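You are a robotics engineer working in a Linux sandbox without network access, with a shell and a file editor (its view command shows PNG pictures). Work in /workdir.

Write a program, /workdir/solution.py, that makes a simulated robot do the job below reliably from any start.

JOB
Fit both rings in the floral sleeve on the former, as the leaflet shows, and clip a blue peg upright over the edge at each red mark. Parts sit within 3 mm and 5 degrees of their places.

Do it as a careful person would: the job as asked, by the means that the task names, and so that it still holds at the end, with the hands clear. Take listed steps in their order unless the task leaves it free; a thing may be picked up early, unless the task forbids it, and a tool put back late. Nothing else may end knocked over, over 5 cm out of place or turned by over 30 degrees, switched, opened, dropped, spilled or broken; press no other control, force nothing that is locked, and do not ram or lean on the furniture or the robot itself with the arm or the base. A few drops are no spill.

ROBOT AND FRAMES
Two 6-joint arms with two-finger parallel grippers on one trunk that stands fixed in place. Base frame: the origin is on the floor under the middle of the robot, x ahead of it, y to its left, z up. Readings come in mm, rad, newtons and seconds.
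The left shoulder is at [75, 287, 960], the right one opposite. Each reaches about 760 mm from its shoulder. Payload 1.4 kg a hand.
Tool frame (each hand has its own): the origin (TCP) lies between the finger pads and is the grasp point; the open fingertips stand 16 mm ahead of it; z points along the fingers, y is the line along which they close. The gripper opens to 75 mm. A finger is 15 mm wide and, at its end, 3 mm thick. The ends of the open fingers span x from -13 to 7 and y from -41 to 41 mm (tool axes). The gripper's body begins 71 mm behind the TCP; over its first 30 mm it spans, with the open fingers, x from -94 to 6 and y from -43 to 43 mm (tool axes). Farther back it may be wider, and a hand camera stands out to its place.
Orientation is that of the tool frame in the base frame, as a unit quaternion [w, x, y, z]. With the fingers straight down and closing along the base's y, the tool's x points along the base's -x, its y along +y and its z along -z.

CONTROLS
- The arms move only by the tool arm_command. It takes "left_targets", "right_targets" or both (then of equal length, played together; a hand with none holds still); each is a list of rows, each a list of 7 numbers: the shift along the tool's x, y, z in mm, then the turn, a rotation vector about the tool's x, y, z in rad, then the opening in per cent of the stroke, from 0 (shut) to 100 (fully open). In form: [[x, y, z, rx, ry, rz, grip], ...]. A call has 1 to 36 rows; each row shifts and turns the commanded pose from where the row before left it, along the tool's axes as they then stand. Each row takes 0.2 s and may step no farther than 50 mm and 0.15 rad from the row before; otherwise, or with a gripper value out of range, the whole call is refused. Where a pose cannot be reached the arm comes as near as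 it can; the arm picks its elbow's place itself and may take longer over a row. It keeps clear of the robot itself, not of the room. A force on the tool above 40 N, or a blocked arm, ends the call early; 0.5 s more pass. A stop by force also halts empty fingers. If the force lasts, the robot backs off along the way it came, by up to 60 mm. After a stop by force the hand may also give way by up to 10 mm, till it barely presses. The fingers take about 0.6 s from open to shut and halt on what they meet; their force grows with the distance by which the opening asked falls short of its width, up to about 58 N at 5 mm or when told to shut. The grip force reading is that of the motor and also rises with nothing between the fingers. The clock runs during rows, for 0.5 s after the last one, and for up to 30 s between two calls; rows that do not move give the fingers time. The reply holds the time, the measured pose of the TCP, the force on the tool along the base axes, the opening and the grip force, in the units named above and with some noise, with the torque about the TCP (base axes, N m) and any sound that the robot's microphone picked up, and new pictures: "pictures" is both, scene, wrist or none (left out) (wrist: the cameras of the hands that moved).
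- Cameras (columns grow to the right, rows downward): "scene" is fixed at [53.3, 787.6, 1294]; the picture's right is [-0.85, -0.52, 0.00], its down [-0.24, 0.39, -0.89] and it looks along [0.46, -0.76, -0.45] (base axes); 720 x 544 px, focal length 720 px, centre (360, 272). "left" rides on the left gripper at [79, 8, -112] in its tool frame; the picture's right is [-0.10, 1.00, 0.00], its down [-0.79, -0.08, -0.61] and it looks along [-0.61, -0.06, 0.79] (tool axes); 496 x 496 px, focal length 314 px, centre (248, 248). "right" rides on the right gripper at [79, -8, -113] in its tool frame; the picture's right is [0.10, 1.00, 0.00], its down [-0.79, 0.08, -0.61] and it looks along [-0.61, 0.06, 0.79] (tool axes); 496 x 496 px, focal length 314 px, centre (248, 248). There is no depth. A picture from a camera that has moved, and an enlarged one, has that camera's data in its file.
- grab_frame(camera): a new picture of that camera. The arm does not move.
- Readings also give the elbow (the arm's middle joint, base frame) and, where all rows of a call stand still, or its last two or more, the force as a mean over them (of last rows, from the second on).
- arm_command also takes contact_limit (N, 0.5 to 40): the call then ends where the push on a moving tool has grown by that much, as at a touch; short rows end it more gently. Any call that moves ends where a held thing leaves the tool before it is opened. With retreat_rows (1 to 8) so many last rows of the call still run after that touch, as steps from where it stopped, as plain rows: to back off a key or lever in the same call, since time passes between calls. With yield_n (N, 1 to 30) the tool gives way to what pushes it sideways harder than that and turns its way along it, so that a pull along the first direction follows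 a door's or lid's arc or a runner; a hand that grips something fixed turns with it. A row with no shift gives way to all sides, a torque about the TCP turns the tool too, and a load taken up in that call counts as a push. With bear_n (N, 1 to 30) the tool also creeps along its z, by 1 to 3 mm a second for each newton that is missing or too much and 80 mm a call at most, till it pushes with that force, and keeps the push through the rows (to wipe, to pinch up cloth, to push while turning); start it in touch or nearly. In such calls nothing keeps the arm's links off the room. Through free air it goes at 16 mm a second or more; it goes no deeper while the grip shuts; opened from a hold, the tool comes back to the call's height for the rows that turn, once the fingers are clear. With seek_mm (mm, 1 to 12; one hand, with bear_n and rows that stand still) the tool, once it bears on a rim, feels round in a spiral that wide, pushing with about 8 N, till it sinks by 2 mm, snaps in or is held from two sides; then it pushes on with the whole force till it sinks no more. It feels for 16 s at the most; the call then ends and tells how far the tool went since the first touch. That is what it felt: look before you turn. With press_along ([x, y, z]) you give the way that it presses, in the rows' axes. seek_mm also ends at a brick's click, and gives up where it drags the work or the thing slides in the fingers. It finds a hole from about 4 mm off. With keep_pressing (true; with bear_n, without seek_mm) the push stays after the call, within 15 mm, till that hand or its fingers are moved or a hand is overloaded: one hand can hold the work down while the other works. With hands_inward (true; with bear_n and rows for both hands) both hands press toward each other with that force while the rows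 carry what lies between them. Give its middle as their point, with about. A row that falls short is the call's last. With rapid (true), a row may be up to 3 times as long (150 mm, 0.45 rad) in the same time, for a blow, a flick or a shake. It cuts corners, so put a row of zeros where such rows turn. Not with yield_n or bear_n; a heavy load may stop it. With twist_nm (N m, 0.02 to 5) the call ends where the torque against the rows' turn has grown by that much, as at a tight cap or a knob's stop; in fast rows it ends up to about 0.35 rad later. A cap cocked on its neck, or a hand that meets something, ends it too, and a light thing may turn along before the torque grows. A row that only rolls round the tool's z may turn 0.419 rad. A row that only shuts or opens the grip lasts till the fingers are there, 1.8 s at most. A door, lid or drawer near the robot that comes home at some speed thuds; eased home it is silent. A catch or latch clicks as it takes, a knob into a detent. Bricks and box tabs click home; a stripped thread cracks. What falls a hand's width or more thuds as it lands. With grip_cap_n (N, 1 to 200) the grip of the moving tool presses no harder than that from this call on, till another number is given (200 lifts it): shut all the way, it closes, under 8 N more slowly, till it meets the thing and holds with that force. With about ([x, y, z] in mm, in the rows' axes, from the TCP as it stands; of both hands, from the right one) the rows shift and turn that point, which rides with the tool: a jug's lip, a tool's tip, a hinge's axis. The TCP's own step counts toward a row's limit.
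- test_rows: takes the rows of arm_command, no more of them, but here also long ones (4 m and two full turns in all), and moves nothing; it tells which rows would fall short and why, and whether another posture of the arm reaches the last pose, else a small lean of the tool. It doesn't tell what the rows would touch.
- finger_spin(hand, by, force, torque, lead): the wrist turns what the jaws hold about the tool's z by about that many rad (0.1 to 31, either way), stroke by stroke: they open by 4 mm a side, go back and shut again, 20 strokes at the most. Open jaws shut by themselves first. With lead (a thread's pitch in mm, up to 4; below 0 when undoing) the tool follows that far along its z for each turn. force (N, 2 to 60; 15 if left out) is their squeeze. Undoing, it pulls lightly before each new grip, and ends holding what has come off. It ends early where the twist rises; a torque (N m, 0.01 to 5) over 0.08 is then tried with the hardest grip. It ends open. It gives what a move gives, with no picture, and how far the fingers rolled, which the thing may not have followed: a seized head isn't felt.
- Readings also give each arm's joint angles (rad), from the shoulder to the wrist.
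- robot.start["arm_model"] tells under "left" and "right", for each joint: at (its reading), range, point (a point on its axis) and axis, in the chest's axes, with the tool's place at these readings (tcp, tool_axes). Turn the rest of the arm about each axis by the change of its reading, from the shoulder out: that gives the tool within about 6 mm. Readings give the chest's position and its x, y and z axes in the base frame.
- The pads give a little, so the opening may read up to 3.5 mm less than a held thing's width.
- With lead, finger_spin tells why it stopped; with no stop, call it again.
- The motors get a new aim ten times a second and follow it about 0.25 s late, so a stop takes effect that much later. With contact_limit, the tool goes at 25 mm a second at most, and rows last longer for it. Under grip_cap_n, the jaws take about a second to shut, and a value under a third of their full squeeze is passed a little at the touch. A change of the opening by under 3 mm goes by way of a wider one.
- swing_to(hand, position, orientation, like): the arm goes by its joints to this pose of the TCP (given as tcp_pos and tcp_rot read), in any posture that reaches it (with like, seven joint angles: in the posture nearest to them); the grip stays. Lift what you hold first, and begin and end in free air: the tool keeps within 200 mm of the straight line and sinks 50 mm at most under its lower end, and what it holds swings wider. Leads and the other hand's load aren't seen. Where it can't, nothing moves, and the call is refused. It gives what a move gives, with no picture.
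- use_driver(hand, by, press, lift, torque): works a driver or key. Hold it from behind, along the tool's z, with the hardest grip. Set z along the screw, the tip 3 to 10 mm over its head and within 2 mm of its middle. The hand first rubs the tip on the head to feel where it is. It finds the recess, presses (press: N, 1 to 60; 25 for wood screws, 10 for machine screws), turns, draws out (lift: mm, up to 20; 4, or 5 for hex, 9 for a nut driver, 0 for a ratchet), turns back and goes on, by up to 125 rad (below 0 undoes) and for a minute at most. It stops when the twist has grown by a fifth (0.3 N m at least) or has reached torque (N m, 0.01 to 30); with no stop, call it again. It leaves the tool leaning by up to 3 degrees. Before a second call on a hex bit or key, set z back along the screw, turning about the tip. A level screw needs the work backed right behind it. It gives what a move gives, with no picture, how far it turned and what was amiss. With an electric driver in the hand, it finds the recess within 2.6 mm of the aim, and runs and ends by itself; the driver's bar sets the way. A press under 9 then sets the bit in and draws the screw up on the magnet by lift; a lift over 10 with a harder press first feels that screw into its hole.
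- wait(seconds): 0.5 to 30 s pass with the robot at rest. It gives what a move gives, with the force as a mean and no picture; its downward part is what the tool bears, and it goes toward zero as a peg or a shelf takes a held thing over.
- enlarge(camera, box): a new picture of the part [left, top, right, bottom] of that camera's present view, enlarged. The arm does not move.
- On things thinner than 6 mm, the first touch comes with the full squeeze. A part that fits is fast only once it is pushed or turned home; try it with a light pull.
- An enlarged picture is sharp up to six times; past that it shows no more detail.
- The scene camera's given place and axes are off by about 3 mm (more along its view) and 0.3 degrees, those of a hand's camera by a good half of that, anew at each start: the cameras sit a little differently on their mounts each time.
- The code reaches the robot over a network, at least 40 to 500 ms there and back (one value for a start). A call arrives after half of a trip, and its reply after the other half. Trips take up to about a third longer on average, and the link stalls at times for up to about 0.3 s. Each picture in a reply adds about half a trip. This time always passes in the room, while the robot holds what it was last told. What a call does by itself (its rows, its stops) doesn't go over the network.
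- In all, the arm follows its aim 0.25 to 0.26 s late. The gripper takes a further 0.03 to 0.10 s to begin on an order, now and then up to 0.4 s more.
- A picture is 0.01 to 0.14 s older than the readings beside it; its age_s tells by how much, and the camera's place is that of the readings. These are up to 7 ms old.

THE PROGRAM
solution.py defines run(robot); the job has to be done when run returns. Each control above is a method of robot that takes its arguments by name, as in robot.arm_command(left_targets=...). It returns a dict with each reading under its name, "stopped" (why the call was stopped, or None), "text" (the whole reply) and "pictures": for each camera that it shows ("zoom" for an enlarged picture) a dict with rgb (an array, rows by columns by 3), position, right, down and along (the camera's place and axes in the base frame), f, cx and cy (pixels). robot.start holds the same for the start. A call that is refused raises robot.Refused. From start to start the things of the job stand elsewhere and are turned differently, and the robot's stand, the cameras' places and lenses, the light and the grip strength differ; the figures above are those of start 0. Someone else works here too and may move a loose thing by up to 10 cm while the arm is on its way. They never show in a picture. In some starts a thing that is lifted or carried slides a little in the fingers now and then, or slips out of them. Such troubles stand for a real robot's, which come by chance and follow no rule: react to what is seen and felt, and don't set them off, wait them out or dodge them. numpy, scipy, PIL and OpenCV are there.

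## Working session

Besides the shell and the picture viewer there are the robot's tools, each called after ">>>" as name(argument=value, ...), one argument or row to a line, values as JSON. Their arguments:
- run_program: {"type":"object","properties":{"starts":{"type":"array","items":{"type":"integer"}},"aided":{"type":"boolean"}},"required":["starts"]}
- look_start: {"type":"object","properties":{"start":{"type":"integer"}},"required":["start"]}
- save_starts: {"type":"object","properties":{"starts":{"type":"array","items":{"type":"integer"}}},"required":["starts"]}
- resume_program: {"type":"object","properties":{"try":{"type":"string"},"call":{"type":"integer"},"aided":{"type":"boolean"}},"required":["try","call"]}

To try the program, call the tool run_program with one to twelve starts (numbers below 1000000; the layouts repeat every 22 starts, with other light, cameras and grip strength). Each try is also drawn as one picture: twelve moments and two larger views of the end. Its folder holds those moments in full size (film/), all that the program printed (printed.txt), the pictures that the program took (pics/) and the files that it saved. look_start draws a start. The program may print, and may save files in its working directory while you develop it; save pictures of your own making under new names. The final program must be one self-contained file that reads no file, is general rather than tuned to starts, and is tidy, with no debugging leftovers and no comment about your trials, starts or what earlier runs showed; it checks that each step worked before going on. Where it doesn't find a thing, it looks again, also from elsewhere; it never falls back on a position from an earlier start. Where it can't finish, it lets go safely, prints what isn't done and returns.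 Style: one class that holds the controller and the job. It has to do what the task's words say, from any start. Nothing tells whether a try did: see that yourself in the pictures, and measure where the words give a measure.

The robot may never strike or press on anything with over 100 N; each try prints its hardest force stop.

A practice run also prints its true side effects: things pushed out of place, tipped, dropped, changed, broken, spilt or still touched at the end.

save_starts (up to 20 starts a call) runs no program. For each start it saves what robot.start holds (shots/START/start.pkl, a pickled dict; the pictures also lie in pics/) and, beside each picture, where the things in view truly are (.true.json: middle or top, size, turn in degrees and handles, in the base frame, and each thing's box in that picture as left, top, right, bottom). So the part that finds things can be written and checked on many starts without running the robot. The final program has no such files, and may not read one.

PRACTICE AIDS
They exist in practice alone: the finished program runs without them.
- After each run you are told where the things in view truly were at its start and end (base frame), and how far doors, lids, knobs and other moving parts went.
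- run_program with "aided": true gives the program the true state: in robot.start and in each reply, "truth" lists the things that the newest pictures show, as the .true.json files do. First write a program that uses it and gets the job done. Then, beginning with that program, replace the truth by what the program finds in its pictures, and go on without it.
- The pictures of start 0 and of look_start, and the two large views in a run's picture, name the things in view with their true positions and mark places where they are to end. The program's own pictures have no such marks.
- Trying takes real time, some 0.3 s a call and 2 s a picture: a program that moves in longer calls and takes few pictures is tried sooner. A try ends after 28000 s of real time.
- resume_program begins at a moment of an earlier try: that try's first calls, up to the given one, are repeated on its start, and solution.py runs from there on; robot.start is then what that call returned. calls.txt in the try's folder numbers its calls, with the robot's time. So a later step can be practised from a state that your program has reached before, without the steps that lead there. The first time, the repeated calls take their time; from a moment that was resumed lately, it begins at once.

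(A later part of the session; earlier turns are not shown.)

```bash
cd /workdir && cat arm.py kit.py
```

```text
from vis import *

JOINTS = [0, 1, 3, 4, 5, 6]


def tool_axes(heading, tilt, roll=0.0):
    """Fingers leaning by tilt from straight down toward heading, closing level when roll is zero."""
    return turn(Z * heading) @ turn(Y * (np.pi - tilt)) @ turn(Z * roll)


def make_chain(start, hand):
    model = start['arm_model'][hand]
    chest = pose(start['chest position'], Rotation.from_matrix(np.array(start['chest axes']).T).as_matrix())
    tool = pose(model['tcp'], Rotation.from_matrix(np.array(model['tool_axes']).T).as_matrix())
    chain = Rec(at=np.array(model['at'])[JOINTS], limits=np.array(model['range'])[JOINTS], tool=chest @ tool,
                points=apply(chest, np.array(model['point'])[JOINTS]),
                axes=unit(np.array(model['axis'])[JOINTS]) @ chest[:3, :3].T)
    return chain


def forward(chain, q):
    """The tool's pose and its Jacobian at these joint angles."""
    moved, points, axes = np.eye(4), [], []
    for point, axis, angle in zip(chain.points, chain.axes, q - chain.at):
        points.append(moved[:3, :3] @ point + moved[:3, 3])
        axes.append(moved[:3, :3] @ axis)
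        spin = turn(axis * angle)
        moved = moved @ pose(point - spin @ point, spin)
    tool = moved @ chain.tool
    return tool, np.r_[np.cross(axes, tool[:3, 3] - np.array(points)).T, np.transpose(axes)]


def arm_shape(chain, tool, lengths=None):
    """Joint angles, up to each joint's sign and zero, that put the tool there, and the reach to spare."""
    wrist = apply(tool, chain.wrist)
    heading = np.arctan2(*(wrist - chain.points[0])[1::-1])
    out, side = spoke(heading), spoke(heading + np.pi / 2)
    z = tool[:3, 2]
    pitch, swing = np.arctan2(z[2], z @ out), np.arcsin(np.clip(z @ side, -1, 1))
    hinge = np.cos(pitch) * Z - np.sin(pitch) * out
    roll = np.arctan2(tool[:3, 1] @ hinge, -tool[:3, 0] @ hinge)
    upper, fore, link, shoulder = chain.lengths
    x = (wrist - chain.points[0]) @ out - shoulder - link * np.cos(pitch)
    y = wrist[2] - chain.points[1][2] - link * np.sin(pitch)
    span = np.hypot(x, y)
    rise = np.arctan2(y, x) + np.arccos(np.clip((upper ** 2 + span ** 2 - fore ** 2) / (2 * upper * span), -1, 1))
    fall = np.arctan2(y - upper * np.sin(rise), x - upper * np.cos(rise))
    return np.array([heading, rise, fall - rise, wrap(pitch - fall), swing, roll]), upper + fore - span


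def calibrate_chain(chain):
    p, a = chain.points, chain.axes
    wrist = p[4] + a[4] * ((p[5] - p[4]) @ a[4])
    chain.wrist = apply(inv(chain.tool), wrist)
    chain.lengths = [np.linalg.norm(v) for v in (p[2] - p[1], p[3] - p[2], wrist - p[3], (p[1] - p[0])[:2])]
    shape = arm_shape(chain, chain.tool)[0]
    chain.signs = np.sign(arm_shape(chain, forward(chain, chain.at + 0.02)[0])[0] - shape)
    chain.zero = chain.at - chain.signs * shape
    return chain


def inverse(chain, tool):
    """Joint angles for the pose, the reach to spare (mm) and the least room to a joint limit (rad)."""
    shape, spare = arm_shape(chain, tool)
    q = chain.zero + chain.signs * shape
    return q, spare, np.minimum(q - chain.limits[:, 0], chain.limits[:, 1] - q).min()
from arm import *
from itertools import product

# ---------------------------------------------------------------- the kit
# The board's frame lies on its top face, in the middle of the former's nest. Lengths are in mm.

RING = 71.5                      # radius of both rings, to the middle of the wire
SLEEVE, SLEEVE_HEIGHT = 75.0, 110.0
LEDGE, STEP_TOP, POST_TOP = 22.0, 30.0, 135.2
RIM = LEDGE + SLEEVE_HEIGHT
HUB, HUB_TOP = 20.0, 12.5
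MARKS = (20 + 40 * np.arange(9)) * DEG
PLAIN_REST, SPOKED_REST = np.array([-105, 345, 15.5]), np.array([-5, -240, 15.5])
PEG_SLOTS = [np.array([-175.2, -136.0 - 31 * k, 57.0]) for k in range(9)]
PEG_JAW, PEG_HANDLE = 40.0, 33.0               # from the pivot to either end
PEG_ON_RAIL, PEG_OPEN = 9.7 * DEG, 14.7 * DEG  # angles between its halves
PEG_RISE = 25.0                                # from the clipped edge up to the pivot
RAIL_END = -400.0                              # the last place for a peg along the rail
POST_WIDTH = 17.5
SEAT = 130.4                                   # height of the spoked ring's wire in the notches
CORNER = np.array([6.5, 0, 16.0])              # the lowest point of leaning fingers, in the tool's frame


def board_solids():
    solids = [block([-55, 0, -6], [320, 860, 12], pitch=10), block([-177.3, -260, 16], [4.2, 300, 32], pitch=8)]
    solids += [block([94, 0, 3], [10, 39.6, 6], pose(yaw=k * np.pi / 2)) for k in range(4)]
    for side in (-1, 1):
        solids += [block([x, y + 35 * side, 6.8], [159.6, 7.8, 13.6], pitch=6) for x, y, _ in (PLAIN_REST, SPOKED_REST)]
        solids.append(block([-177.8, -260 + 154 * side, 20], [19.6, 7.6, 40], pitch=3))
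    return solids


def former_solids():
    solids = [drum(0, LEDGE - 1.2, 87.9), drum(LEDGE, STEP_TOP, 69, 66.2)]
    for k in range(3):
        place = pose(yaw=k * 120 * DEG)
        solids.append(block([42, 0, 76.5], [9.4, POST_WIDTH, 93], place))
        for side in (-1, 1):
            horn = [(0, 123), (0, 128), (7.1, POST_TOP), (8.75, POST_TOP), (8.75, 123)]
            solids.append(hull(apply(place, [[x, side * y, z] for y, z in horn for x in (37.3, 46.7)]), pitch=3))
    return solids


def ring_solids(spoked):
    """A ring about the middle of its wire; the spoked one has a hub and red marks."""
    angles = np.arange(0, 360, 2.5) * DEG
    if not spoked:
        return [wire(RING * spoke(angles), spoke(angles + np.pi / 2))]
    angles = angles[np.abs(wrap(angles - MARKS[0], 40 * DEG)) > 5.5 * DEG]
    solids = [wire(RING * spoke(angles), spoke(angles + np.pi / 2)), drum(-1.5, HUB_TOP, HUB, pitch=3)]
    for side in (-1, 1):
        solids.append(paint(RING * spoke(MARKS + side * 4.3 * DEG), side * spoke(MARKS + np.pi / 2)))
    radii = np.arange(23, 69, 3.0)[:, None]
    solids += [wire(radii * way, 0 * radii + way) for way in spoke(np.arange(3) * 120 * DEG)]
    return solids


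def sleeve_solids():
    """The sleeve about the middle of its lower edge."""
    return [drum(0, SLEEVE_HEIGHT, SLEEVE - 0.2, hollow=True, pitch=3)]


def peg_solids(gape, place=np.eye(4)):
    """A peg about its pivot: z up along the line between its halves, x across them."""
    half = [(0.2, 5 - PEG_JAW), (3.1, 0.4 - PEG_JAW), (4.7, 0.4 - PEG_JAW), (6, 3 - PEG_JAW), (6, PEG_HANDLE),
            (4.2, PEG_HANDLE), (0.2, 0)]
    corners = np.array([[x, y, z] for x, z in half for y in (-4.5, 4.5)]) @ turn(Y * -gape / 2).T
    return [hull(apply(place, corners * [side, 1, 1]), BLUE, 3.0, creases=False) for side in (-1, 1)]


def racked_peg(slot):
    return pose(PEG_SLOTS[slot], turn(Y * PEG_ON_RAIL / 2))


def hand_body(width, mount):
    """The fingers, the gripper, the wrist and the camera on its stalk as solids, in the tool's frame."""
    stalk = np.array([[-44, 0, -123], apply(mount, -12.5 * Z)])[:, None] + list(product((0,), (-6, 6), (-6, 6)))
    solids = [block((-44, 0, -86), (100, 86, 30), pitch=10), block((-44, 0, -170), (76, 76, 140), pitch=15),
              block(-12.5 * Z, (25, 25, 25), mount, pitch=8), hull(stalk.reshape(-1, 3), pitch=15)]
    tip = list(product((6.5, -10), (0, 4), (16,)))
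    neck = list(product((6.5, -31), (0, 8), (-10,)))
    root = list(product((12, -66), (0, 22), (-58,))) + list(product((6,), (0, 22), (-71,)))
    for side in (-1, 1):
        for part in (tip + neck, neck + root):
            solids.append(hull((np.array(part) + Y * width / 2) * [1, side, 1], pitch=10))
    return solids


def hand_solids(width):
    """What a hand hides from a camera, in the tool's frame."""
    solids = [block([-42, 0, -82], [106, 130, 62], drawn=False), block([-44, 0, -200], [70, 70, 180], drawn=False)]
    tip = [(4.5, -1, 16.5), (-9, -1, 16.5), (4.5, 5.5, 16.5), (-9, 5.5, 16.5)]
    neck = [(6.5, -1, -10), (-31, -1, -10), (6.5, 8.5, -10), (-31, 8.5, -10)]
    root = [(13, -1, -58), (-66, -1, -58), (13, 23, -58), (-66, 23, -58)]
    for side in (-1, 1):
        for part in (tip + neck, neck + root):
            solids.append(hull([[x, side * (width / 2 + y), z] for x, y, z in part], drawn=False))
    return solids


def finger_contours(width):
    """The fingers' outline as their own camera sees it, in the tool's frame."""
    pieces = [((-9.8, 0.6, 13.4), (-22.8, 0.85, -1.6), -Y), ((-22.8, 0.85, -1.6), (-45, 1.65, -31.8), -Y),
              ((3.2, 5.1, 13.4), (5.2, 7.1, -7.6), Y), ((6.2, 7.7, -13.6), (10.2, 17, -46.6), Y),
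              ((3.2, -0.2, 14.9), (-8.8, 0.4, 14.9), Z - Y)]
    return [contour((a + Y * width / 2) * mirror, (b + Y * width / 2) * mirror, out * mirror, DARK)
            for a, b, out in pieces for mirror in ([1, 1, 1], [1, -1, 1])]


def pinch(point, heading, tilt):
    """The tool's pose with the fingers' lowest corner at the point."""
    return pose(point, tool_axes(heading, tilt)) @ pose(-CORNER)


def rim_pinch(radius, height, depth, heading, side, tilt):
    """A pinch across a round edge, that deep; side 1 has the edge's middle on the right, -1 on the left."""
    ahead = depth * (1 / np.tan(max(84 * DEG - tilt, 0.2)) - 1 / np.tan(max(tilt, 0.5))) / 2
    point = radius * spoke(heading + side * np.pi / 2) + ahead * spoke(heading) + Z * (height - depth)
    return pinch(point, heading, tilt)


def peg_pinch(heading, tilt):
    """A pinch on a peg's handles, so high that the fingers pass over the next peg on the rail."""
    return pinch(Z * np.clip(34.5 - 26.5 / np.tan(tilt), 19, 23), heading, tilt)


def post_pinch(angle, tilt):
    """A pinch on the sides of the post at that bearing, with the fingers clear of the spoked ring."""
    radius = 31 + 13 * np.cos(tilt)
    return pinch(radius * spoke(angle) + Z * (RIM - min(14, (68 - radius) / np.tan(tilt) - 5.5)), angle + np.pi, tilt)
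```

```bash
cd /workdir && cat core.py
```

```text
from kit import *

HANDS = ('left', 'right')
STROKE = 75.0
FRICTION = np.array([5, 13, 10, 10, 5.5, 4.5]) * 1e-3    # how far each joint trails its command, rad
ROUGHNESS = np.array([2, 2.5, 4, 2, 1.5, 1.5]) * 1e-3    # how exactly a joint can be set, rad
PLAY = np.array([4, 1, 1, 1, 2, 2]) * 1e-3               # half the play between motor and link, rad
JOINT_SETS = [np.array(s, bool) for s in product((0, 1), repeat=6)][1:]
BOARD_HEIGHT = 750.0                                     # a first guess at a table top; the pictures correct it
NAMES = {'plain': 'plain ring', 'sleeve': 'sleeve', 'spoked': 'spoked ring'}


class Trouble(Exception):
    """A step did not work."""


def other(hand):
    return HANDS[hand == 'left']


def found(item, share=0.7, count=25):
    return item.seen >= count and item.share >= share


class Job:
    def __init__(self, robot):
        self.robot = robot
        self.readings = dict(robot.start)
        self.board = np.eye(4)
        self.world = {}
        self.racked, self.clipped = set(range(9)), {}
        self.arms = {}
        for hand in HANDS:
            chain = calibrate_chain(make_chain(robot.start, hand))
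            self.arms[hand] = Rec(chain=chain, q=chain.at, aim=chain.at, lag=np.outer(FRICTION, [-1, 1]),
                                  way=np.zeros(6), play=np.zeros(6), travel=np.zeros(6), grip=100.0,
                                  sightings=[], bodies={}, held=None, load=None, lens=make_view(robot.start['pictures'][hand]))
        self.note(robot.start)
        for arm in self.arms.values():
            arm.mount = inv(forward(arm.chain, arm.q)[0]) @ arm.lens.pose

    # ------------------------------------------------------------ readings and their errors

    def note(self, reply):
        """Takes in a reply; the joint readings are sharpened with the tool's finer position."""
        self.readings.update(reply)
        for hand, arm in self.arms.items():
            q = np.array(self.readings[hand + '_joint angles'])[JOINTS]
            w, x, y, z = self.readings[hand + '_tcp_rot']
            read = pose(self.readings[hand + '_tcp_pos'], Rotation.from_quat([x, y, z, w]).as_matrix())
            tool, jacobian = forward(arm.chain, q)
            weight = 1 / spread(0.12, 0.05)
            a = jacobian * weight[:, None]
            q = q + np.linalg.solve(a.T @ a + np.eye(6) / 0.5e-3 ** 2, a.T @ (offset(read, tool) * weight))
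            change = q - arm.q
            arm.play = np.clip(arm.play + change / PLAY, -1, 1)
            arm.travel = arm.travel + np.where(np.abs(change) > 0.8e-3, np.abs(change), 0)
            arm.q = q
        return reply

    def width(self, hand):
        return self.readings[hand + '_grip_width']

    def posture(self, hand, q, play=None):
        """The tool's pose as read (board frame), and the terms in which the reading's error is modelled."""
        arm = self.arms[hand]
        tool, jacobian = forward(arm.chain, q)
        base = carry(tool[:3, 3] - arm.chain.points[0])
        own = np.kron(np.eye(2), tool[:3, :3])
        load = (carry(tool[:3, :3] @ [-44, 0, -120]) @ jacobian)[2] / 500
        terms = np.c_[jacobian * 2.5 * DEG, base * spread(15, 2), own * spread(3, 1), jacobian * load * DEG,
                      jacobian * (q - arm.chain.at) * 0.7 * DEG, jacobian * PLAY * (arm.play if play is None else play)]
        to_board = np.kron(np.eye(2), self.board[:3, :3].T)
        return Rec(q=q, pose=inv(self.board) @ tool, terms=to_board @ terms, jacobian=to_board @ jacobian,
                   travel=arm.travel + np.abs(q - arm.q))

    @staticmethod
    def stacked(postures):
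        return Rec(**{key: np.array([vars(p)[key] for p in postures]) for key in ('q', 'terms', 'jacobian', 'travel')})

    @staticmethod
    def kinship(a, b):
        """Covariance of the reading errors between two stacks of postures."""
        near = np.exp(-0.5 * ((a.q[:, None] - b.q) ** 2).sum(2) / 0.6 ** 2)
        recent = np.exp(-np.abs(a.travel[:, None] - b.travel) / 0.02) * (0.3 * PLAY) ** 2
        out = (a.jacobian[:, None] * recent[:, :, None]) @ b.jacobian.transpose(0, 2, 1)
        out = (out + near[:, :, None, None] * doubt(1.5, 0.3)).transpose(0, 2, 1, 3).reshape(6 * len(a.q), -1)
        return out + a.terms.reshape(len(out), -1) @ b.terms.reshape(6 * len(b.q), -1).T

    def learn(self, hand, tool, point, unsure):
        """Adds a sighting of where the tool truly is, with the covariance that it has about that point."""
        arm = self.arms[hand]
        here = self.posture(hand, arm.q)
        lever = carry(tool[:3, 3] - point)
        here.error, here.doubt = offset(tool, here.pose), lever @ unsure @ lever.T + doubt(0.1, 0.03)
        if len(arm.sightings) >= 40:
            qs = np.array([s.q for s in arm.sightings] + [arm.q])
            gaps = np.linalg.norm(qs[:, None] - qs, axis=2) + np.tril(np.full((len(qs),) * 2, 99.0))
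            del arm.sightings[gaps.min(1)[:-4].argmin()]
        arm.sightings.append(here)
        arm.stack = self.stacked(arm.sightings)
        arm.precision = np.linalg.inv(self.kinship(arm.stack, arm.stack) + block_diag(*[s.doubt for s in arm.sightings]))
        arm.weights = arm.precision @ np.concatenate([s.error for s in arm.sightings])

    def truly(self, hand, here):
        arm = self.arms[hand]
        return nudge(here.pose, self.kinship(self.stacked([here]), arm.stack) @ arm.weights) if arm.sightings else here.pose

    def tool(self, hand):
        """The tool's true pose in the board's frame."""
        return self.truly(hand, self.posture(hand, self.arms[hand].q))

    def tool_doubt(self, hand, point):
        """The covariance of the tool's pose, about that point."""
        arm = self.arms[hand]
        here = self.posture(hand, arm.q)
        unsure = self.kinship(self.stacked([here]), self.stacked([here]))
        if arm.sightings:
            link = self.kinship(self.stacked([here]), arm.stack)
            unsure = unsure - link @ arm.precision @ link.T
        lever = carry(point - self.truly(hand, here)[:3, 3])
        return lever @ unsure @ lever.T

    def solve(self, hand, goal, rounds=2):
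        """Joint readings at which the tool truly stands at the goal, with the reach and joint room to spare."""
        chain = self.arms[hand].chain
        read = goal
        for _ in range(rounds):
            here = self.posture(hand, inverse(chain, self.board @ read)[0], np.zeros(6))
            read = goal @ inv(self.truly(hand, here)) @ here.pose
        return inverse(chain, self.board @ read)

    # ------------------------------------------------------------ planning

    def shoulder(self, hand):
        return apply(inv(self.board), self.arms[hand].chain.points[0])

    def reach(self, hand, *goals):
        """The reach that the arm has to spare at the hardest of the goals; a near joint limit counts too."""
        return min(min(spare, 200 * room) for _, spare, room in (self.solve(hand, goal, 1) for goal in goals))

    def best_tilt(self, hand, goals, low, high):
        """The tilt (from low to high degrees) that suits the goals which a function of it gives, with its cost."""
        options = []
        for tilt in np.arange(low, high + 0.1, 2.0):
            spare = self.reach(hand, *goals(tilt * DEG))
            cost = tilt + 2 * max(tilt - 62, 0) + 2 * max(26 - spare, 0) + 1000 * (spare < 6)
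            options.append(Rec(tilt=tilt * DEG, cost=cost))
            if spare > 26:
                break
        return min(options, key=lambda option: option.cost)

    def lifted(self, hand, goal, height):
        """The goal raised by that height; drawn in and turned to point away from the shoulder if the arm needs it."""
        back = unit((self.shoulder(hand) - goal[:3, 3]) * [1, 1, 0])
        swing = np.clip(wrap(bearing(-back) + np.pi / 2 - bearing(goal[:3, 1])), *np.array([-0.4, 0.4]) * height * DEG)
        options = []
        for ease in np.linspace(0, 1, 9):
            option = pose(goal[:3, 3] + height * (Z + ease * back), turn(Z * ease * swing) @ goal[:3, :3])
            options.append((self.reach(hand, option), option))
            if options[-1][0] > 10:
                break
        return max(options, key=lambda option: option[0])[1]

    def leaned(self, hand, goal, pivot):
        """The goal, with the fingers tipped up about the pivot no more than the arm's reach asks for."""
        for extra in np.arange(0, 20, 1.0) * DEG:
            result = about(pivot, -goal[:3, 1] * extra) @ goal
            if self.reach(hand, result) > 7:
                return result
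        raise Trouble('a place is out of reach')

    def clearance(self, hand, tool, width, *touched):
        """How near the hand and its load come there to the table and to what they are not meant to touch."""
        arm, width = self.arms[hand], round(width)
        if width not in arm.bodies:
            arm.bodies[width] = thing(hand_body(width, arm.mount), np.eye(4))
        riding = [moved(item, tool @ item.pose) for item in (arm.bodies[width], arm.load) if item]
        return min([apply(a.pose, a.cloud)[:, 2].min() + 12 for a in riding]
                   + [gap(a, b) for a in riding for name, b in self.world.items() if name not in touched])

    def vantage(self, hand, target, aside=0.0, distance=330.0, dip=40 * DEG):
        """A pose from which the hand's camera sees the target below its fingers; flatter where the reach asks for it."""
        for ease in np.linspace(0, 1, 11):
            heading, slope = bearing(target - self.shoulder(hand)) + aside * (1 - ease / 2), dip * (1 - ease / 2)
            axes = tool_axes(heading, 70 * DEG - slope)
            eye = target + (distance + 80 * ease) * (np.sin(slope) * Z - np.cos(slope) * spoke(heading))
            goal = pose(eye - axes @ self.arms[hand].mount[:3, 3], axes)
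            if self.reach(hand, goal) > 20:
                return goal
        raise Trouble('there is no place to look from')

    # ------------------------------------------------------------ moving

    def play(self, hand, aims):
        """Commands these joint angles in turn, with a row or more for each."""
        arm = self.arms[hand]
        aims, last, rows = list(aims), forward(arm.chain, arm.aim)[0], []
        while aims:
            here = forward(arm.chain, aims[0])[0]
            step = inv(last) @ here
            row = np.r_[step[:3, 3], rotvec(step[:3, :3]), arm.grip]
            if np.linalg.norm(row[:3]) > 49 or np.linalg.norm(row[3:6]) > 0.148:
                aims.insert(0, (arm.aim + aims[0]) / 2)
            else:
                rows.append(row.tolist())
                last, arm.aim = here, aims.pop(0)
        for first in range(0, len(rows), 36):
            reply = self.note(self.robot.arm_command(**{hand + '_targets': rows[first:first + 36]}))
            self.debug_send(hand, len(rows))
            if reply['stopped']:
                self.debug('STOP', reply['text'])
                self.swing(hand, arm.q)
                raise Trouble(f'the {hand} arm was stopped: {reply["stopped"]}')

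    def swing(self, hand, q):
        """Goes to these joint angles by swing_to, which also fixes what the arm is commanded to."""
        arm = self.arms[hand]
        goal = forward(arm.chain, q)[0]
        x, y, z, w = Rotation.from_matrix(goal[:3, :3]).as_quat()
        self.note(self.robot.swing_to(hand=hand, position=goal[:3, 3].tolist(), orientation=[w, x, y, z],
                                      like=np.insert(q, 2, 0.0).tolist()))
        arm.aim = q

    def led(self, hand, way_points):
        """Aims that bring the joints through the way points, each led by its friction."""
        arm = self.arms[hand]
        last, lead, aims = arm.q, arm.aim - arm.q, []
        for q in way_points:
            change = q - last
            going = np.abs(change) > 0.3e-3
            arm.way = np.where(going, np.sign(change), arm.way)
            lead = np.where(going, arm.lag[np.arange(6), (change > 0).astype(int)], lead)
            aims.append(np.clip(q + lead, *arm.chain.limits.T))
            last = q
        return np.array(aims)

    def follow(self, hand, way_points, pace):
        """Runs through joint way points; pace is mm a row."""
        arm = self.arms[hand]
        self.debug_go(hand, way_points)
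        last, steps = arm.q, []
        for q in way_points:
            count = int(np.linalg.norm((forward(arm.chain, q)[1] @ (q - last))[:3]) / pace * 0.9) + 1
            steps += list(np.linspace(last, q, count + 1)[1:])
            last = q
        self.play(hand, self.led(hand, steps))

    def straight(self, hand, last, *goals):
        """Joint way points along straight lines from a pose through the goals."""
        way_points = []
        for goal in goals:
            step = offset(goal, last)
            count = int(max(np.linalg.norm(step[:3]) / 42, np.linalg.norm(step[3:]) / 0.125)) + 1
            way_points += [self.solve(hand, nudge(last, step * (k + 1) / count))[0] for k in range(count)]
            last = goal
        return way_points

    def go(self, hand, *goals, pace=42.0):
        """Moves along straight lines through the goals."""
        self.follow(hand, self.straight(hand, self.tool(hand), *goals), pace)

    def travel(self, hand, goal):
        """Goes up, across and down to the goal, so high that the hand and its load clear everything."""
        start, width = self.tool(hand), self.arms[hand].grip * STROKE / 100
        for height in np.arange(min(start[2, 3], goal[2, 3]), 460, 20):
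            up, down = (self.lifted(hand, end, max(height - end[2, 3], 0)) for end in (start, goal))
            step = offset(down, up)
            count = int(np.linalg.norm(step[:3]) / 30 + np.linalg.norm(step[3:]) / 0.3) + 2
            across = np.linspace(self.solve(hand, up)[0], self.solve(hand, down)[0], count)
            if all(self.clearance(hand, self.truly(hand, self.posture(hand, q)), width) > 15 for q in across):
                way_points = self.straight(hand, start, up) + list(across[1:]) + self.straight(hand, down, goal)
                return self.follow(hand, way_points, 45.0)
        raise Trouble('there is no free way')

    def rise(self, hand, height, pace=12.0):
        """Moves straight up or down with the three joints that work in the arm's upright plane."""
        arm = self.arms[hand]
        tool = self.tool(hand)
        heights = np.linspace(0, height, int(abs(height) / pace) + 2)
        qs = np.array([self.solve(hand, raised(tool, h))[0] for h in heights])
        self.follow(hand, arm.q + (qs[1:] - qs[0]) * [0, 1, 1, 1, 0, 0], pace)

    def settle(self, hand, goal, within, point=(0, 0, 0), axes=np.eye(3), tries=3):
        """Brings a point of the tool to its goal by small moves of few joints; within is a spread along the axes."""
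        arm = self.arms[hand]
        scale = np.kron(np.eye(2), axes.T) / within[:, None]
        for attempt in range(tries + 1):
            tool = self.tool(hand)
            error = scale @ offset(goal @ pose(point), tool @ pose(point))
            if np.abs(error).max() < 1 or attempt == tries:
                self.debug_settled(hand, attempt, error * within)
                return np.abs(error).max() < 1
            rates = scale @ carry(tool[:3, :3] @ point) @ self.posture(hand, arm.q).jacobian
            options = []
            for used in JOINT_SETS:
                change = np.zeros(6)
                a = rates[:, used]
                change[used] = np.linalg.solve(a.T @ a + np.eye(used.sum()) / 0.1 ** 2, a.T @ error)
                rough = ROUGHNESS * used * np.where(change * arm.way < 0, 0.5, 0.35)
                options.append((((error - rates @ change) ** 2).sum() + ((rates * rough) ** 2).sum(), change))
            change = min(options, key=lambda option: option[0])[1]
            change += PLAY * (np.sign(change) - arm.play) * (change != 0) * [1, 0, 0, 0, 0, 0]
            began = arm.q
            self.follow(hand, [arm.q + change], pace=8.0)
            done = arm.q - began
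            side = (np.arange(6), (change > 0).astype(int))
            short = np.clip(change - done, -4e-3, 4e-3) * (np.abs(change) > 0.3e-3)
            arm.lag[side] = np.clip(arm.lag[side] + 0.4 * short, -2.2 * FRICTION, 2.2 * FRICTION)
            self.debug_settle(hand, error, change, done)

    def set_grip(self, hand, width):
        arm = self.arms[hand]
        arm.grip = 100 * width / STROKE
        self.play(hand, [arm.aim])

    # ------------------------------------------------------------ looking

    def snap(self, hand, point=None, size=None):
        """A new picture of that hand's camera; with a point, enlarged to show that size around it."""
        if point is None:
            return make_view(self.note(self.robot.grab_frame(camera=hand))['pictures'][hand])
        arm = self.arms[hand]
        camera = self.tool(hand) @ arm.mount
        half = np.clip(arm.lens.f * size / 2 / apply(inv(camera), point)[2], arm.lens.size.min() / 12, arm.lens.size.min() / 2)
        middle = np.clip(project(arm.lens, camera, point), half, arm.lens.size - half)
        box = [int(n) for n in np.r_[middle - half, middle + half]]
        return make_view(self.note(self.robot.enlarge(camera=hand, box=box))['pictures']['zoom'])

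    def camera(self, hand):
        """That hand's camera as expected, with what rides in front of it."""
        arm = self.arms[hand]
        place = self.tool(hand) @ arm.mount
        screens = [thing(hand_solids(self.width(hand)), np.eye(4))] + [arm.load] * (arm.held is not None)
        return Rec(pose=place, doubt=self.tool_doubt(hand, place[:3, 3]) + doubt(0.5, 0.15),
                   screens=[reframed(s, inv(arm.mount)) for s in screens])

    def carried(self, hand):
        """What that hand holds, in the board's frame."""
        return reframed(self.arms[hand].load, self.tool(hand))

    def match(self, hand, view, camera, things):
        """Fits the named things to a picture; the other things only hide."""
        screens = [item for name, item in self.world.items() if name not in things]
        screens.append(thing(hand_solids(self.width(other(hand)) + 2), self.tool(other(hand))))
        result = fit(view, camera, list(things.values()), screens)
        result.things = dict(zip(things, result.things))
        return result

    def look(self, hand, point=None, size=None, view=None):
        """Takes a picture and learns from it where the hands, the things and what is held truly are."""
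        arm = self.arms[hand]
        view = view or self.snap(hand, point, size)
        things = {name: moved(item, item.pose, item.doubt + item.slack) for name, item in self.world.items()}
        result = self.match(hand, view, self.camera(hand), things)
        self.debug_look(hand, view, result)
        result.view, result.good = view, result.score > 0.42
        if result.good:
            self.learn(hand, result.camera.pose @ inv(arm.mount), result.camera.pose[:3, 3], result.camera.doubt)
        for name, item in result.things.items():
            if result.good and found(item, 0.55):
                self.world[name] = item
            else:
                self.world[name].seen, self.world[name].share = item.seen, item.share * result.good
        result.camera.doubt = np.zeros((6, 6))
        result.camera.screens = result.camera.screens[:1]
        for holder in HANDS:
            if self.arms[holder].held is not None and (result.good or holder == hand):
                self.track(holder, hand, result)
        return result

    def track(self, holder, hand, result):
        """Finds what a hand holds in a picture, and shares out the news between the hand's pose and its hold."""
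        arm = self.arms[holder]
        load = self.carried(holder)
        load.doubt = load.doubt + load.slack
        if holder == hand:
            camera = moved(result.camera, self.tool(hand) @ arm.mount)
            before = load.doubt
        else:
            camera = result.camera
            before = load.doubt + self.tool_doubt(holder, load.pose[:3, 3]) + doubt(0.2, 0.1)
        outcome = self.match(hand, result.view, camera, {'load': moved(load, load.pose, before)})
        self.debug_look(hand, result.view, outcome, load)
        seen = outcome.things['load']
        if found(seen, 0.55):
            if holder != hand:
                self.learn(holder, seen.pose @ inv(arm.load.pose), seen.pose[:3, 3], seen.doubt + load.doubt)
                gain = load.doubt @ np.linalg.inv(before)
                seen.doubt = load.doubt - gain @ (before - seen.doubt) @ gain.T
            arm.load = reframed(seen, inv(self.tool(holder)))
        arm.load.seen, arm.load.share = seen.seen, seen.share

    def calibrate_camera(self, hand, view):
        """Finds where the camera sits on its mount from the open fingers in its picture."""
        arm = self.arms[hand]
        camera = Rec(pose=arm.mount, doubt=doubt(2.5, 0), screens=[])
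        result = fit(view, camera, [thing(finger_contours(self.width(hand)), np.eye(4))])
        self.debug('mount', hand, result.camera.pose[:3, 3], arm.mount[:3, 3], result.score)
        if found(result.things[0]):
            arm.mount = result.camera.pose
        return found(result.things[0])
```

```bash
cd /workdir && cat job.py
```

```text
    # ------------------------------------------------------------ finding things

    def furnish(self):
        """The kit as it is laid out on its board."""
        flat = doubt([0.3, 0.3, 0], [0, 0, 0.2])
        self.world = {'board': thing(board_solids(), np.eye(4)),
                      'former': thing(former_solids(), np.eye(4), doubt([0.5, 0.5, 0], [0, 0, 1]), flat),
                      'plain': thing(ring_solids(False), pose(PLAIN_REST), doubt([1, 1, 0], 0), flat),
                      'spoked': thing(ring_solids(True), pose(SPOKED_REST), doubt([1, 1, 0], [0, 0, 1]), flat)}
        self.world.update({slot: thing(peg_solids(PEG_ON_RAIL), racked_peg(slot)) for slot in range(9)})

    def board_from(self, hand, view):
        """Looks for the board in a picture, beginning at its row of blue pegs."""
        arm = self.arms[hand]
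        eye = forward(arm.chain, arm.q)[0] @ arm.mount
        rack = np.mean(PEG_SLOTS, 0)
        for pixels in blue_patches(view):
            points = cast(view, eye, pixels, BOARD_HEIGHT + rack[2])
            along = np.linalg.eigh(np.cov(points[:, :2].T))[1][:, 1]
            ends = np.percentile(points[:, :2] @ along, [1, 99])
            if not 150 < ends[1] - ends[0] < 450:
                continue
            middle = points.mean(0) + np.r_[along, 0] * (ends.mean() - points.mean(0)[:2] @ along)
            facing = wrap(bearing(along) + np.pi / 2, np.pi)
            for yaw in facing + np.array([0, -7, 7, 180]) * DEG:
                place = inv(pose(middle, yaw=yaw) @ pose(-rack)) @ eye
                lever = carry(place[:3, 3] - rack)
                camera = Rec(pose=place, doubt=lever @ doubt(12, 3) @ lever.T, screens=self.camera(hand).screens)
                result = fit(view, camera, list(self.world.values()))
                self.debug_look(hand, view, result)
                if found(result.things[0], 0.72, 200) and found(result.things[1], 0.8, 150):
                    yaw = yaw_of(eye @ inv(result.camera.pose))
                    self.board = pose(eye[:3, 3], yaw=yaw) @ pose(-result.camera.pose[:3, 3])
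                    self.learn(hand, result.camera.pose @ inv(arm.mount), result.camera.pose[:3, 3], result.camera.doubt)
                    return True
        return False

    def register(self, hand):
        """Ties the second arm's readings to the board; its first picture may lie far from where it is expected."""
        arm = self.arms[hand]
        for aside, distance in ((0, 480), (-15, 420), (15, 520)):
            self.go(hand, self.vantage(hand, np.array([-40, 0, 40.0]), aside * DEG, distance))
            view, camera = self.snap(hand), self.camera(hand)
            for pan, nod in sorted(product((0, -6, 6), (0, -6, 6)), key=np.linalg.norm):
                seed = moved(camera, camera.pose @ pose(axes=turn(np.array([nod, pan, 0]) * DEG)))
                result = self.match(hand, view, seed, self.world)
                self.debug_look(hand, view, result)
                if found(result.things['board'], 0.72, 150) and found(result.things['former'], 0.8, 200):
                    self.learn(hand, result.camera.pose @ inv(arm.mount), result.camera.pose[:3, 3], result.camera.doubt)
                    return view
        raise Trouble(f'the {hand} camera does not find the board')

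    def survey(self):
        """Finds the board, and ties both arms to it."""
        def scan(hand, y, heading):
            place = pose([330, y, BOARD_HEIGHT + 280], tool_axes(heading * DEG, 15 * DEG))
            self.swing(hand, inverse(self.arms[hand].chain, place)[0])
            return self.snap(hand)

        self.furnish()
        calibrated = self.calibrate_camera('left', scan('left', 330, 0))
        for y, heading in ((-300, 10), (-340, 25), (-380, -5), (-200, 25), (-200, -15)):
            view = scan('right', y, heading)
            self.calibrate_camera('right', view)
            if self.board_from('right', view):
                break
        else:
            raise Trouble('the board is not found')
        view = self.register('left')
        if not calibrated:
            self.calibrate_camera('left', view)
        self.world['sleeve'] = thing(sleeve_solids(), pose([0, 190, 0]), doubt([3, 3, 0], 0), doubt([0.3, 0.3, 0], 0))
        self.locate('left', 'sleeve')

    def sweep(self, hand, name, sight, radius):
        """Searches a picture for a thing that is not where it was, within that radius."""
        item = self.world[name]
        grid = np.array(list(product(np.arange(-radius, radius + 1, 45.0), repeat=2)))
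        best = None
        for x, y in grid[np.argsort(np.linalg.norm(grid, axis=1))]:
            height, unsure = (0, doubt([18, 18, 0], 0)) if name == 'sleeve' else (9, doubt([18, 18, 6], [3, 3, 0]))
            place = item.pose[:3, 3] * [1, 1, 0] + [x, y, height]
            if np.hypot(x, y) > radius + 15 or np.hypot(*place[:2]) < 90:
                continue
            for yaw in np.array([0, 40, 80] if name == 'spoked' else [0]) * DEG:
                seed = moved(item, pose(place, yaw=yaw_of(item.pose) + yaw), unsure + doubt(0, [0, 0, 10 * (name == 'spoked')]))
                trial = self.match(hand, sight.view, sight.camera, {name: seed})
                if found(trial.things[name], 0.7, 100) and (best is None or trial.score > best.score):
                    best = trial
            if best and best.things[name].share > 0.93:
                break
        if best:
            self.debug_look(hand, sight.view, best)
            self.world[name] = best.things[name]
        return best is not None

    def locate(self, hand, name):
        """Looks at a loose thing, and for it if it has been moved."""
        for aside, distance, radius in ((0, 400, 135), (20, 470, 180), (-20, 520, 270)):
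            target = self.world[name].pose[:3, 3] * [1, 1, 0] + Z * 40
            self.go(hand, self.vantage(hand, target, aside * DEG, distance, 45 * DEG))
            sight = self.look(hand)
            if sight.good and (found(self.world[name], 0.85, 100) or self.sweep(hand, name, sight, radius)):
                return
        raise Trouble(f'the {NAMES[name]} is not found')

    # ------------------------------------------------------------ picking up and setting down

    def take(self, hand, name, grasp, width):
        """Comes down on a thing from above, looks whether it is still there, and shuts the fingers on it."""
        arm = self.arms[hand]
        arm.grip = 100 * width / STROKE
        before = self.world[name].pose
        self.go(hand, raised(grasp, max(self.tool(hand)[2, 3] - grasp[2, 3] - 60, 130)), raised(grasp, 55))
        for height in (22, 0):
            self.look(hand)
            item = self.world[name]
            if not found(item, 0.62) or np.linalg.norm(item.pose[:3, 3] - before[:3, 3]) > 8:
                self.go(hand, raised(grasp, 130))
                raise Trouble(f'the {NAMES[name]} has moved')
            goal = raised(pose(item.pose[:3, 3] - before[:3, 3]) @ grasp, height)
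            if height:
                self.go(hand, goal, pace=20)
        self.settle(hand, raised(goal, 18), spread([2, 1.5, 6], 2), CORNER, tool_axes(bearing(goal[:3, 1]) - np.pi / 2, 0))
        self.rise(hand, goal[2, 3] - self.tool(hand)[2, 3] + 1)
        self.settle(hand, goal, spread([2, 1.5, 1], 1.5), CORNER, tool_axes(bearing(goal[:3, 1]) - np.pi / 2, 0), tries=3)
        self.set_grip(hand, 0)
        self.debug('grip', self.width(hand), self.readings[hand + '_finger_force'])
        tool = self.tool(hand)
        sideways = ((apply(tool, CORNER) - apply(goal, CORNER)) @ tool[:3, 1]) * tool[:3, 1]
        item = self.world.pop(name)
        arm.held, arm.load = name, reframed(moved(item, pose(sideways) @ item.pose), inv(tool))
        arm.load.slack = doubt(0.3, 0.3)
        self.unsure_hold(hand)

    def unsure_hold(self, hand, shift=1.0, turn_deg=3.0):
        """Allows for the held thing having slid or turned between the finger tips."""
        load = self.arms[hand].load
        lever = carry(load.pose[:3, 3] - CORNER)
        load.doubt = lever @ doubt(shift, turn_deg) @ lever.T

    def let_go(self, hand, width):
        arm = self.arms[hand]
        name, item = arm.held, self.carried(hand)
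        self.set_grip(hand, width)
        self.world[name], arm.held, arm.load = item, None, None

    def holding(self, hand, place):
        """The tool's pose that puts a round thing that it holds upright there, without turning it round."""
        load = self.carried(hand)
        upright = turn(np.cross(load.pose[:3, 2], Z)) @ load.pose[:3, :3]
        return pose(place, upright) @ inv(self.arms[hand].load.pose)

    def watch(self, hand, point, size, own=True):
        """Looks at what the hand holds with the other hand's camera and with its own."""
        load, sightings = self.arms[hand].held, []
        for eye in [hand] * own + [other(hand)]:
            self.look(eye, *((None, None) if eye == hand else (point, size)))
            sightings.append(found(self.arms[hand].load, 0.55))
        if not any(sightings):
            raise Trouble(f'the {NAMES.get(load, "peg")} is not in the fingers')

    def rim_plan(self, hand, name, radius, height, depth, lowest, steepest):
        """A pinch on a round thing's edge, and the heading with which it can be brought down on the former."""
        facing = bearing(-self.shoulder(hand))
        tilts = np.arange(30, 80, 2) * DEG
        options = [(next((t for t in tilts if self.reach(hand, rim_pinch(radius, lowest + height, depth, h, -1, t)) > 22), 9), h)
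                   for h in facing - np.array([35, 30, 25, 20]) * DEG]
        need, heading = min(options)
        place = self.world[name].pose
        best = None
        for tilt in np.arange(min(need, steepest), steepest + 1e-3, 3 * DEG):
            for aside in np.array([0, -12, 12, -24, 24, -36, -48, -60]) * DEG:
                toward = bearing(place[:3, 3] - self.shoulder(hand)) - yaw_of(place)
                grasp = place @ rim_pinch(radius, height, depth, toward - 12 * DEG + aside, -1, tilt)
                if self.reach(hand, grasp, raised(grasp, 55)) > 9:
                    room = min(self.clearance(hand, grasp, 22, name), 6)
                    if best is None or room > best[0] + 0.5:
                        best = room, grasp, tilt
            if best and best[0] >= 6:
                break
        if best is None or best[0] < 0.5:
            raise Trouble(f'the {NAMES[name]} cannot be reached')
        self.debug('plan', name, need / DEG, heading / DEG, best[0], best[2] / DEG)
        return best[1], heading

    def lower_round(self, hand, heading, height):
        """Carries the held ring or sleeve over the former's posts and down round them to that height."""
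        arm = self.arms[hand]

        def stage(z, pitch):
            tool = self.holding(hand, self.world['former'].pose[:3, 3] + Z * z)
            tool = about(self.world['former'].pose[:3, 3], Z * wrap(heading + np.pi / 2 - bearing(tool[:3, 1]))) @ tool
            return self.leaned(hand, tool, apply(tool, arm.load.pose[:3, 3]))

        above = POST_TOP + 35
        start = self.carried(hand).pose[:3, 3]
        self.rise(hand, 25)
        self.go(hand, self.leaned(hand, raised(self.tool(hand), above - start[2] - 25), start + Z * above), stage(above, 0))
        self.unsure_hold(hand, 1.5, 5)
        self.watch(hand, np.array([0, 0, 150.0]), 420)
        self.go(hand, stage(above - 15, 0), stage(100, 0), stage(height + 12, 0), pace=25)
        for attempt in range(5):
            self.watch(hand, np.array([0, 0, 60.0]), 260, own=attempt == 0)
            goal = stage(height, 0)
            error = offset(goal @ arm.load.pose, self.carried(hand).pose)
            self.debug('lower', error[:3], error[3:] / DEG)
            if np.hypot(*error[:2]) < 1.3 and abs(error[2]) < 2 and np.hypot(*error[3:5]) < 1 * DEG:
                break
            self.settle(hand, goal, spread([0.7, 0.7, 1.2], [0.6, 0.6, 3]), arm.load.pose[:3, 3])

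    # ------------------------------------------------------------ the rings and the sleeve

    def on_former(self, name, height):
        """How far a thing lies from its place on the former, and how far it leans."""
        place = self.world[name].pose
        error = place[:3, 3] - self.world['former'].pose[:3, 3] - Z * height
        self.debug('placed', name, error, lean_of(place) / DEG, self.world[name].seen, self.world[name].share)
        return np.hypot(*error[:2]), error[2], lean_of(place)

    def fit_plain_ring(self):
        self.go('right', self.vantage('right', Z * 80, 28 * DEG, 420))
        self.look('right')
        self.locate('left', 'plain')
        grasp, heading = self.rim_plan('left', 'plain', RING, 0, 5, STEP_TOP + 7, 58 * DEG)
        self.take('left', 'plain', grasp, 22)
        self.lower_round('left', heading, STEP_TOP + 7.5)
        self.let_go('left', 9)
        self.go('left', self.leaned('left', raised(self.tool('left'), 140), self.tool('left')[:3, 3] + Z * 140), pace=30)
        self.world['plain'] = moved(self.world['plain'], raised(self.world['former'].pose, LEDGE + WIRE + 1), doubt([1, 1, 2], [1.5, 1.5, 0]))
        self.look('right', Z * 30, 220)
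        self.on_former('plain', LEDGE + WIRE)

    def fit_sleeve(self):
        self.locate('left', 'sleeve')
        grasp, heading = self.rim_plan('left', 'sleeve', SLEEVE - 0.3, SLEEVE_HEIGHT, 8, LEDGE + 10, 72 * DEG)
        self.take('left', 'sleeve', grasp, 16)
        self.lower_round('left', heading, LEDGE + 9)
        self.rise('left', LEDGE - 3 - self.carried('left').pose[2, 3], pace=4)
        self.watch('left', Z * 70, 260, own=False)
        self.let_go('left', 12)
        self.rise('left', 25)
        self.world['sleeve'].doubt = doubt([1, 1, 1], [1, 1, 0])
        self.look('right', Z * 70, 260)
        self.on_former('sleeve', LEDGE)

    def fit_spoked_ring(self):
        hand = 'right'
        arm = self.arms[hand]
        self.go('left', self.vantage('left', Z * RIM, -8 * DEG, 400, 36 * DEG))
        self.look('left')
        self.locate(hand, 'spoked')
        rest, seat = self.world['spoked'].pose, raised(self.world['former'].pose, SEAT)
        seat = seat @ pose(yaw=120 * DEG * round((yaw_of(rest) - yaw_of(seat)) / (120 * DEG)))
        facing = bearing(-self.shoulder(hand)) - yaw_of(seat)
        holds = (pinch(Z * 3.0, facing + aside * DEG, tilt * DEG) for tilt in range(25, 63) for aside in (-5, 0, -10, -15))
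        hold = next((h for h in holds if self.reach(hand, rest @ h, raised(seat @ h, 10)) > 9
                     and self.clearance(hand, rest @ h, 54, 'spoked') > 1), None)
        if hold is None:
            raise Trouble('the spoked ring cannot be brought to the former')
        self.debug('hold', np.arccos(-hold[2, 2]) / DEG, self.clearance(hand, rest @ hold, 54, 'spoked'))
        self.take(hand, 'spoked', rest @ hold, 54)

        def stage(z):
            middle = (self.world['former'].pose[:3, 3] + apply(self.world['sleeve'].pose, Z * SLEEVE_HEIGHT)) / 2
            place = pose([*middle[:2], SEAT + z], seat[:3, :3])
            return self.leaned(hand, place @ inv(arm.load.pose), place[:3, 3])

        self.rise(hand, 25)
        self.go(hand, raised(self.tool(hand), SEAT + 25 - rest[2, 3]), stage(45), stage(24))
        self.unsure_hold(hand, 1.5, 3)
        for attempt in range(5):
            self.watch(hand, Z * RIM, 220, own=attempt == 0)
            error = offset(stage(12) @ arm.load.pose, self.carried(hand).pose)
            self.debug('lower', error[:3], error[3:] / DEG)
            if np.hypot(*error[:2]) < 1.2 and abs(error[2]) < 3 and np.linalg.norm(error[3:]) < 1.5 * DEG:
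                break
            self.settle(hand, stage(12), spread([0.7, 0.7, 2], 0.8), arm.load.pose[:3, 3])
        self.rise(hand, SEAT - 4 - self.carried(hand).pose[2, 3], pace=4)
        self.watch(hand, Z * RIM, 220, own=False)
        self.let_go(hand, 52)
        self.rise(hand, 30)
        self.world['spoked'].doubt = doubt(1, 1)
        self.world['sleeve'].doubt = doubt([1, 1, 0.5], [0.5, 0.5, 0])
        self.look('left', Z * RIM, 220)
        self.on_former('spoked', SEAT)
        self.on_former('sleeve', LEDGE)
```

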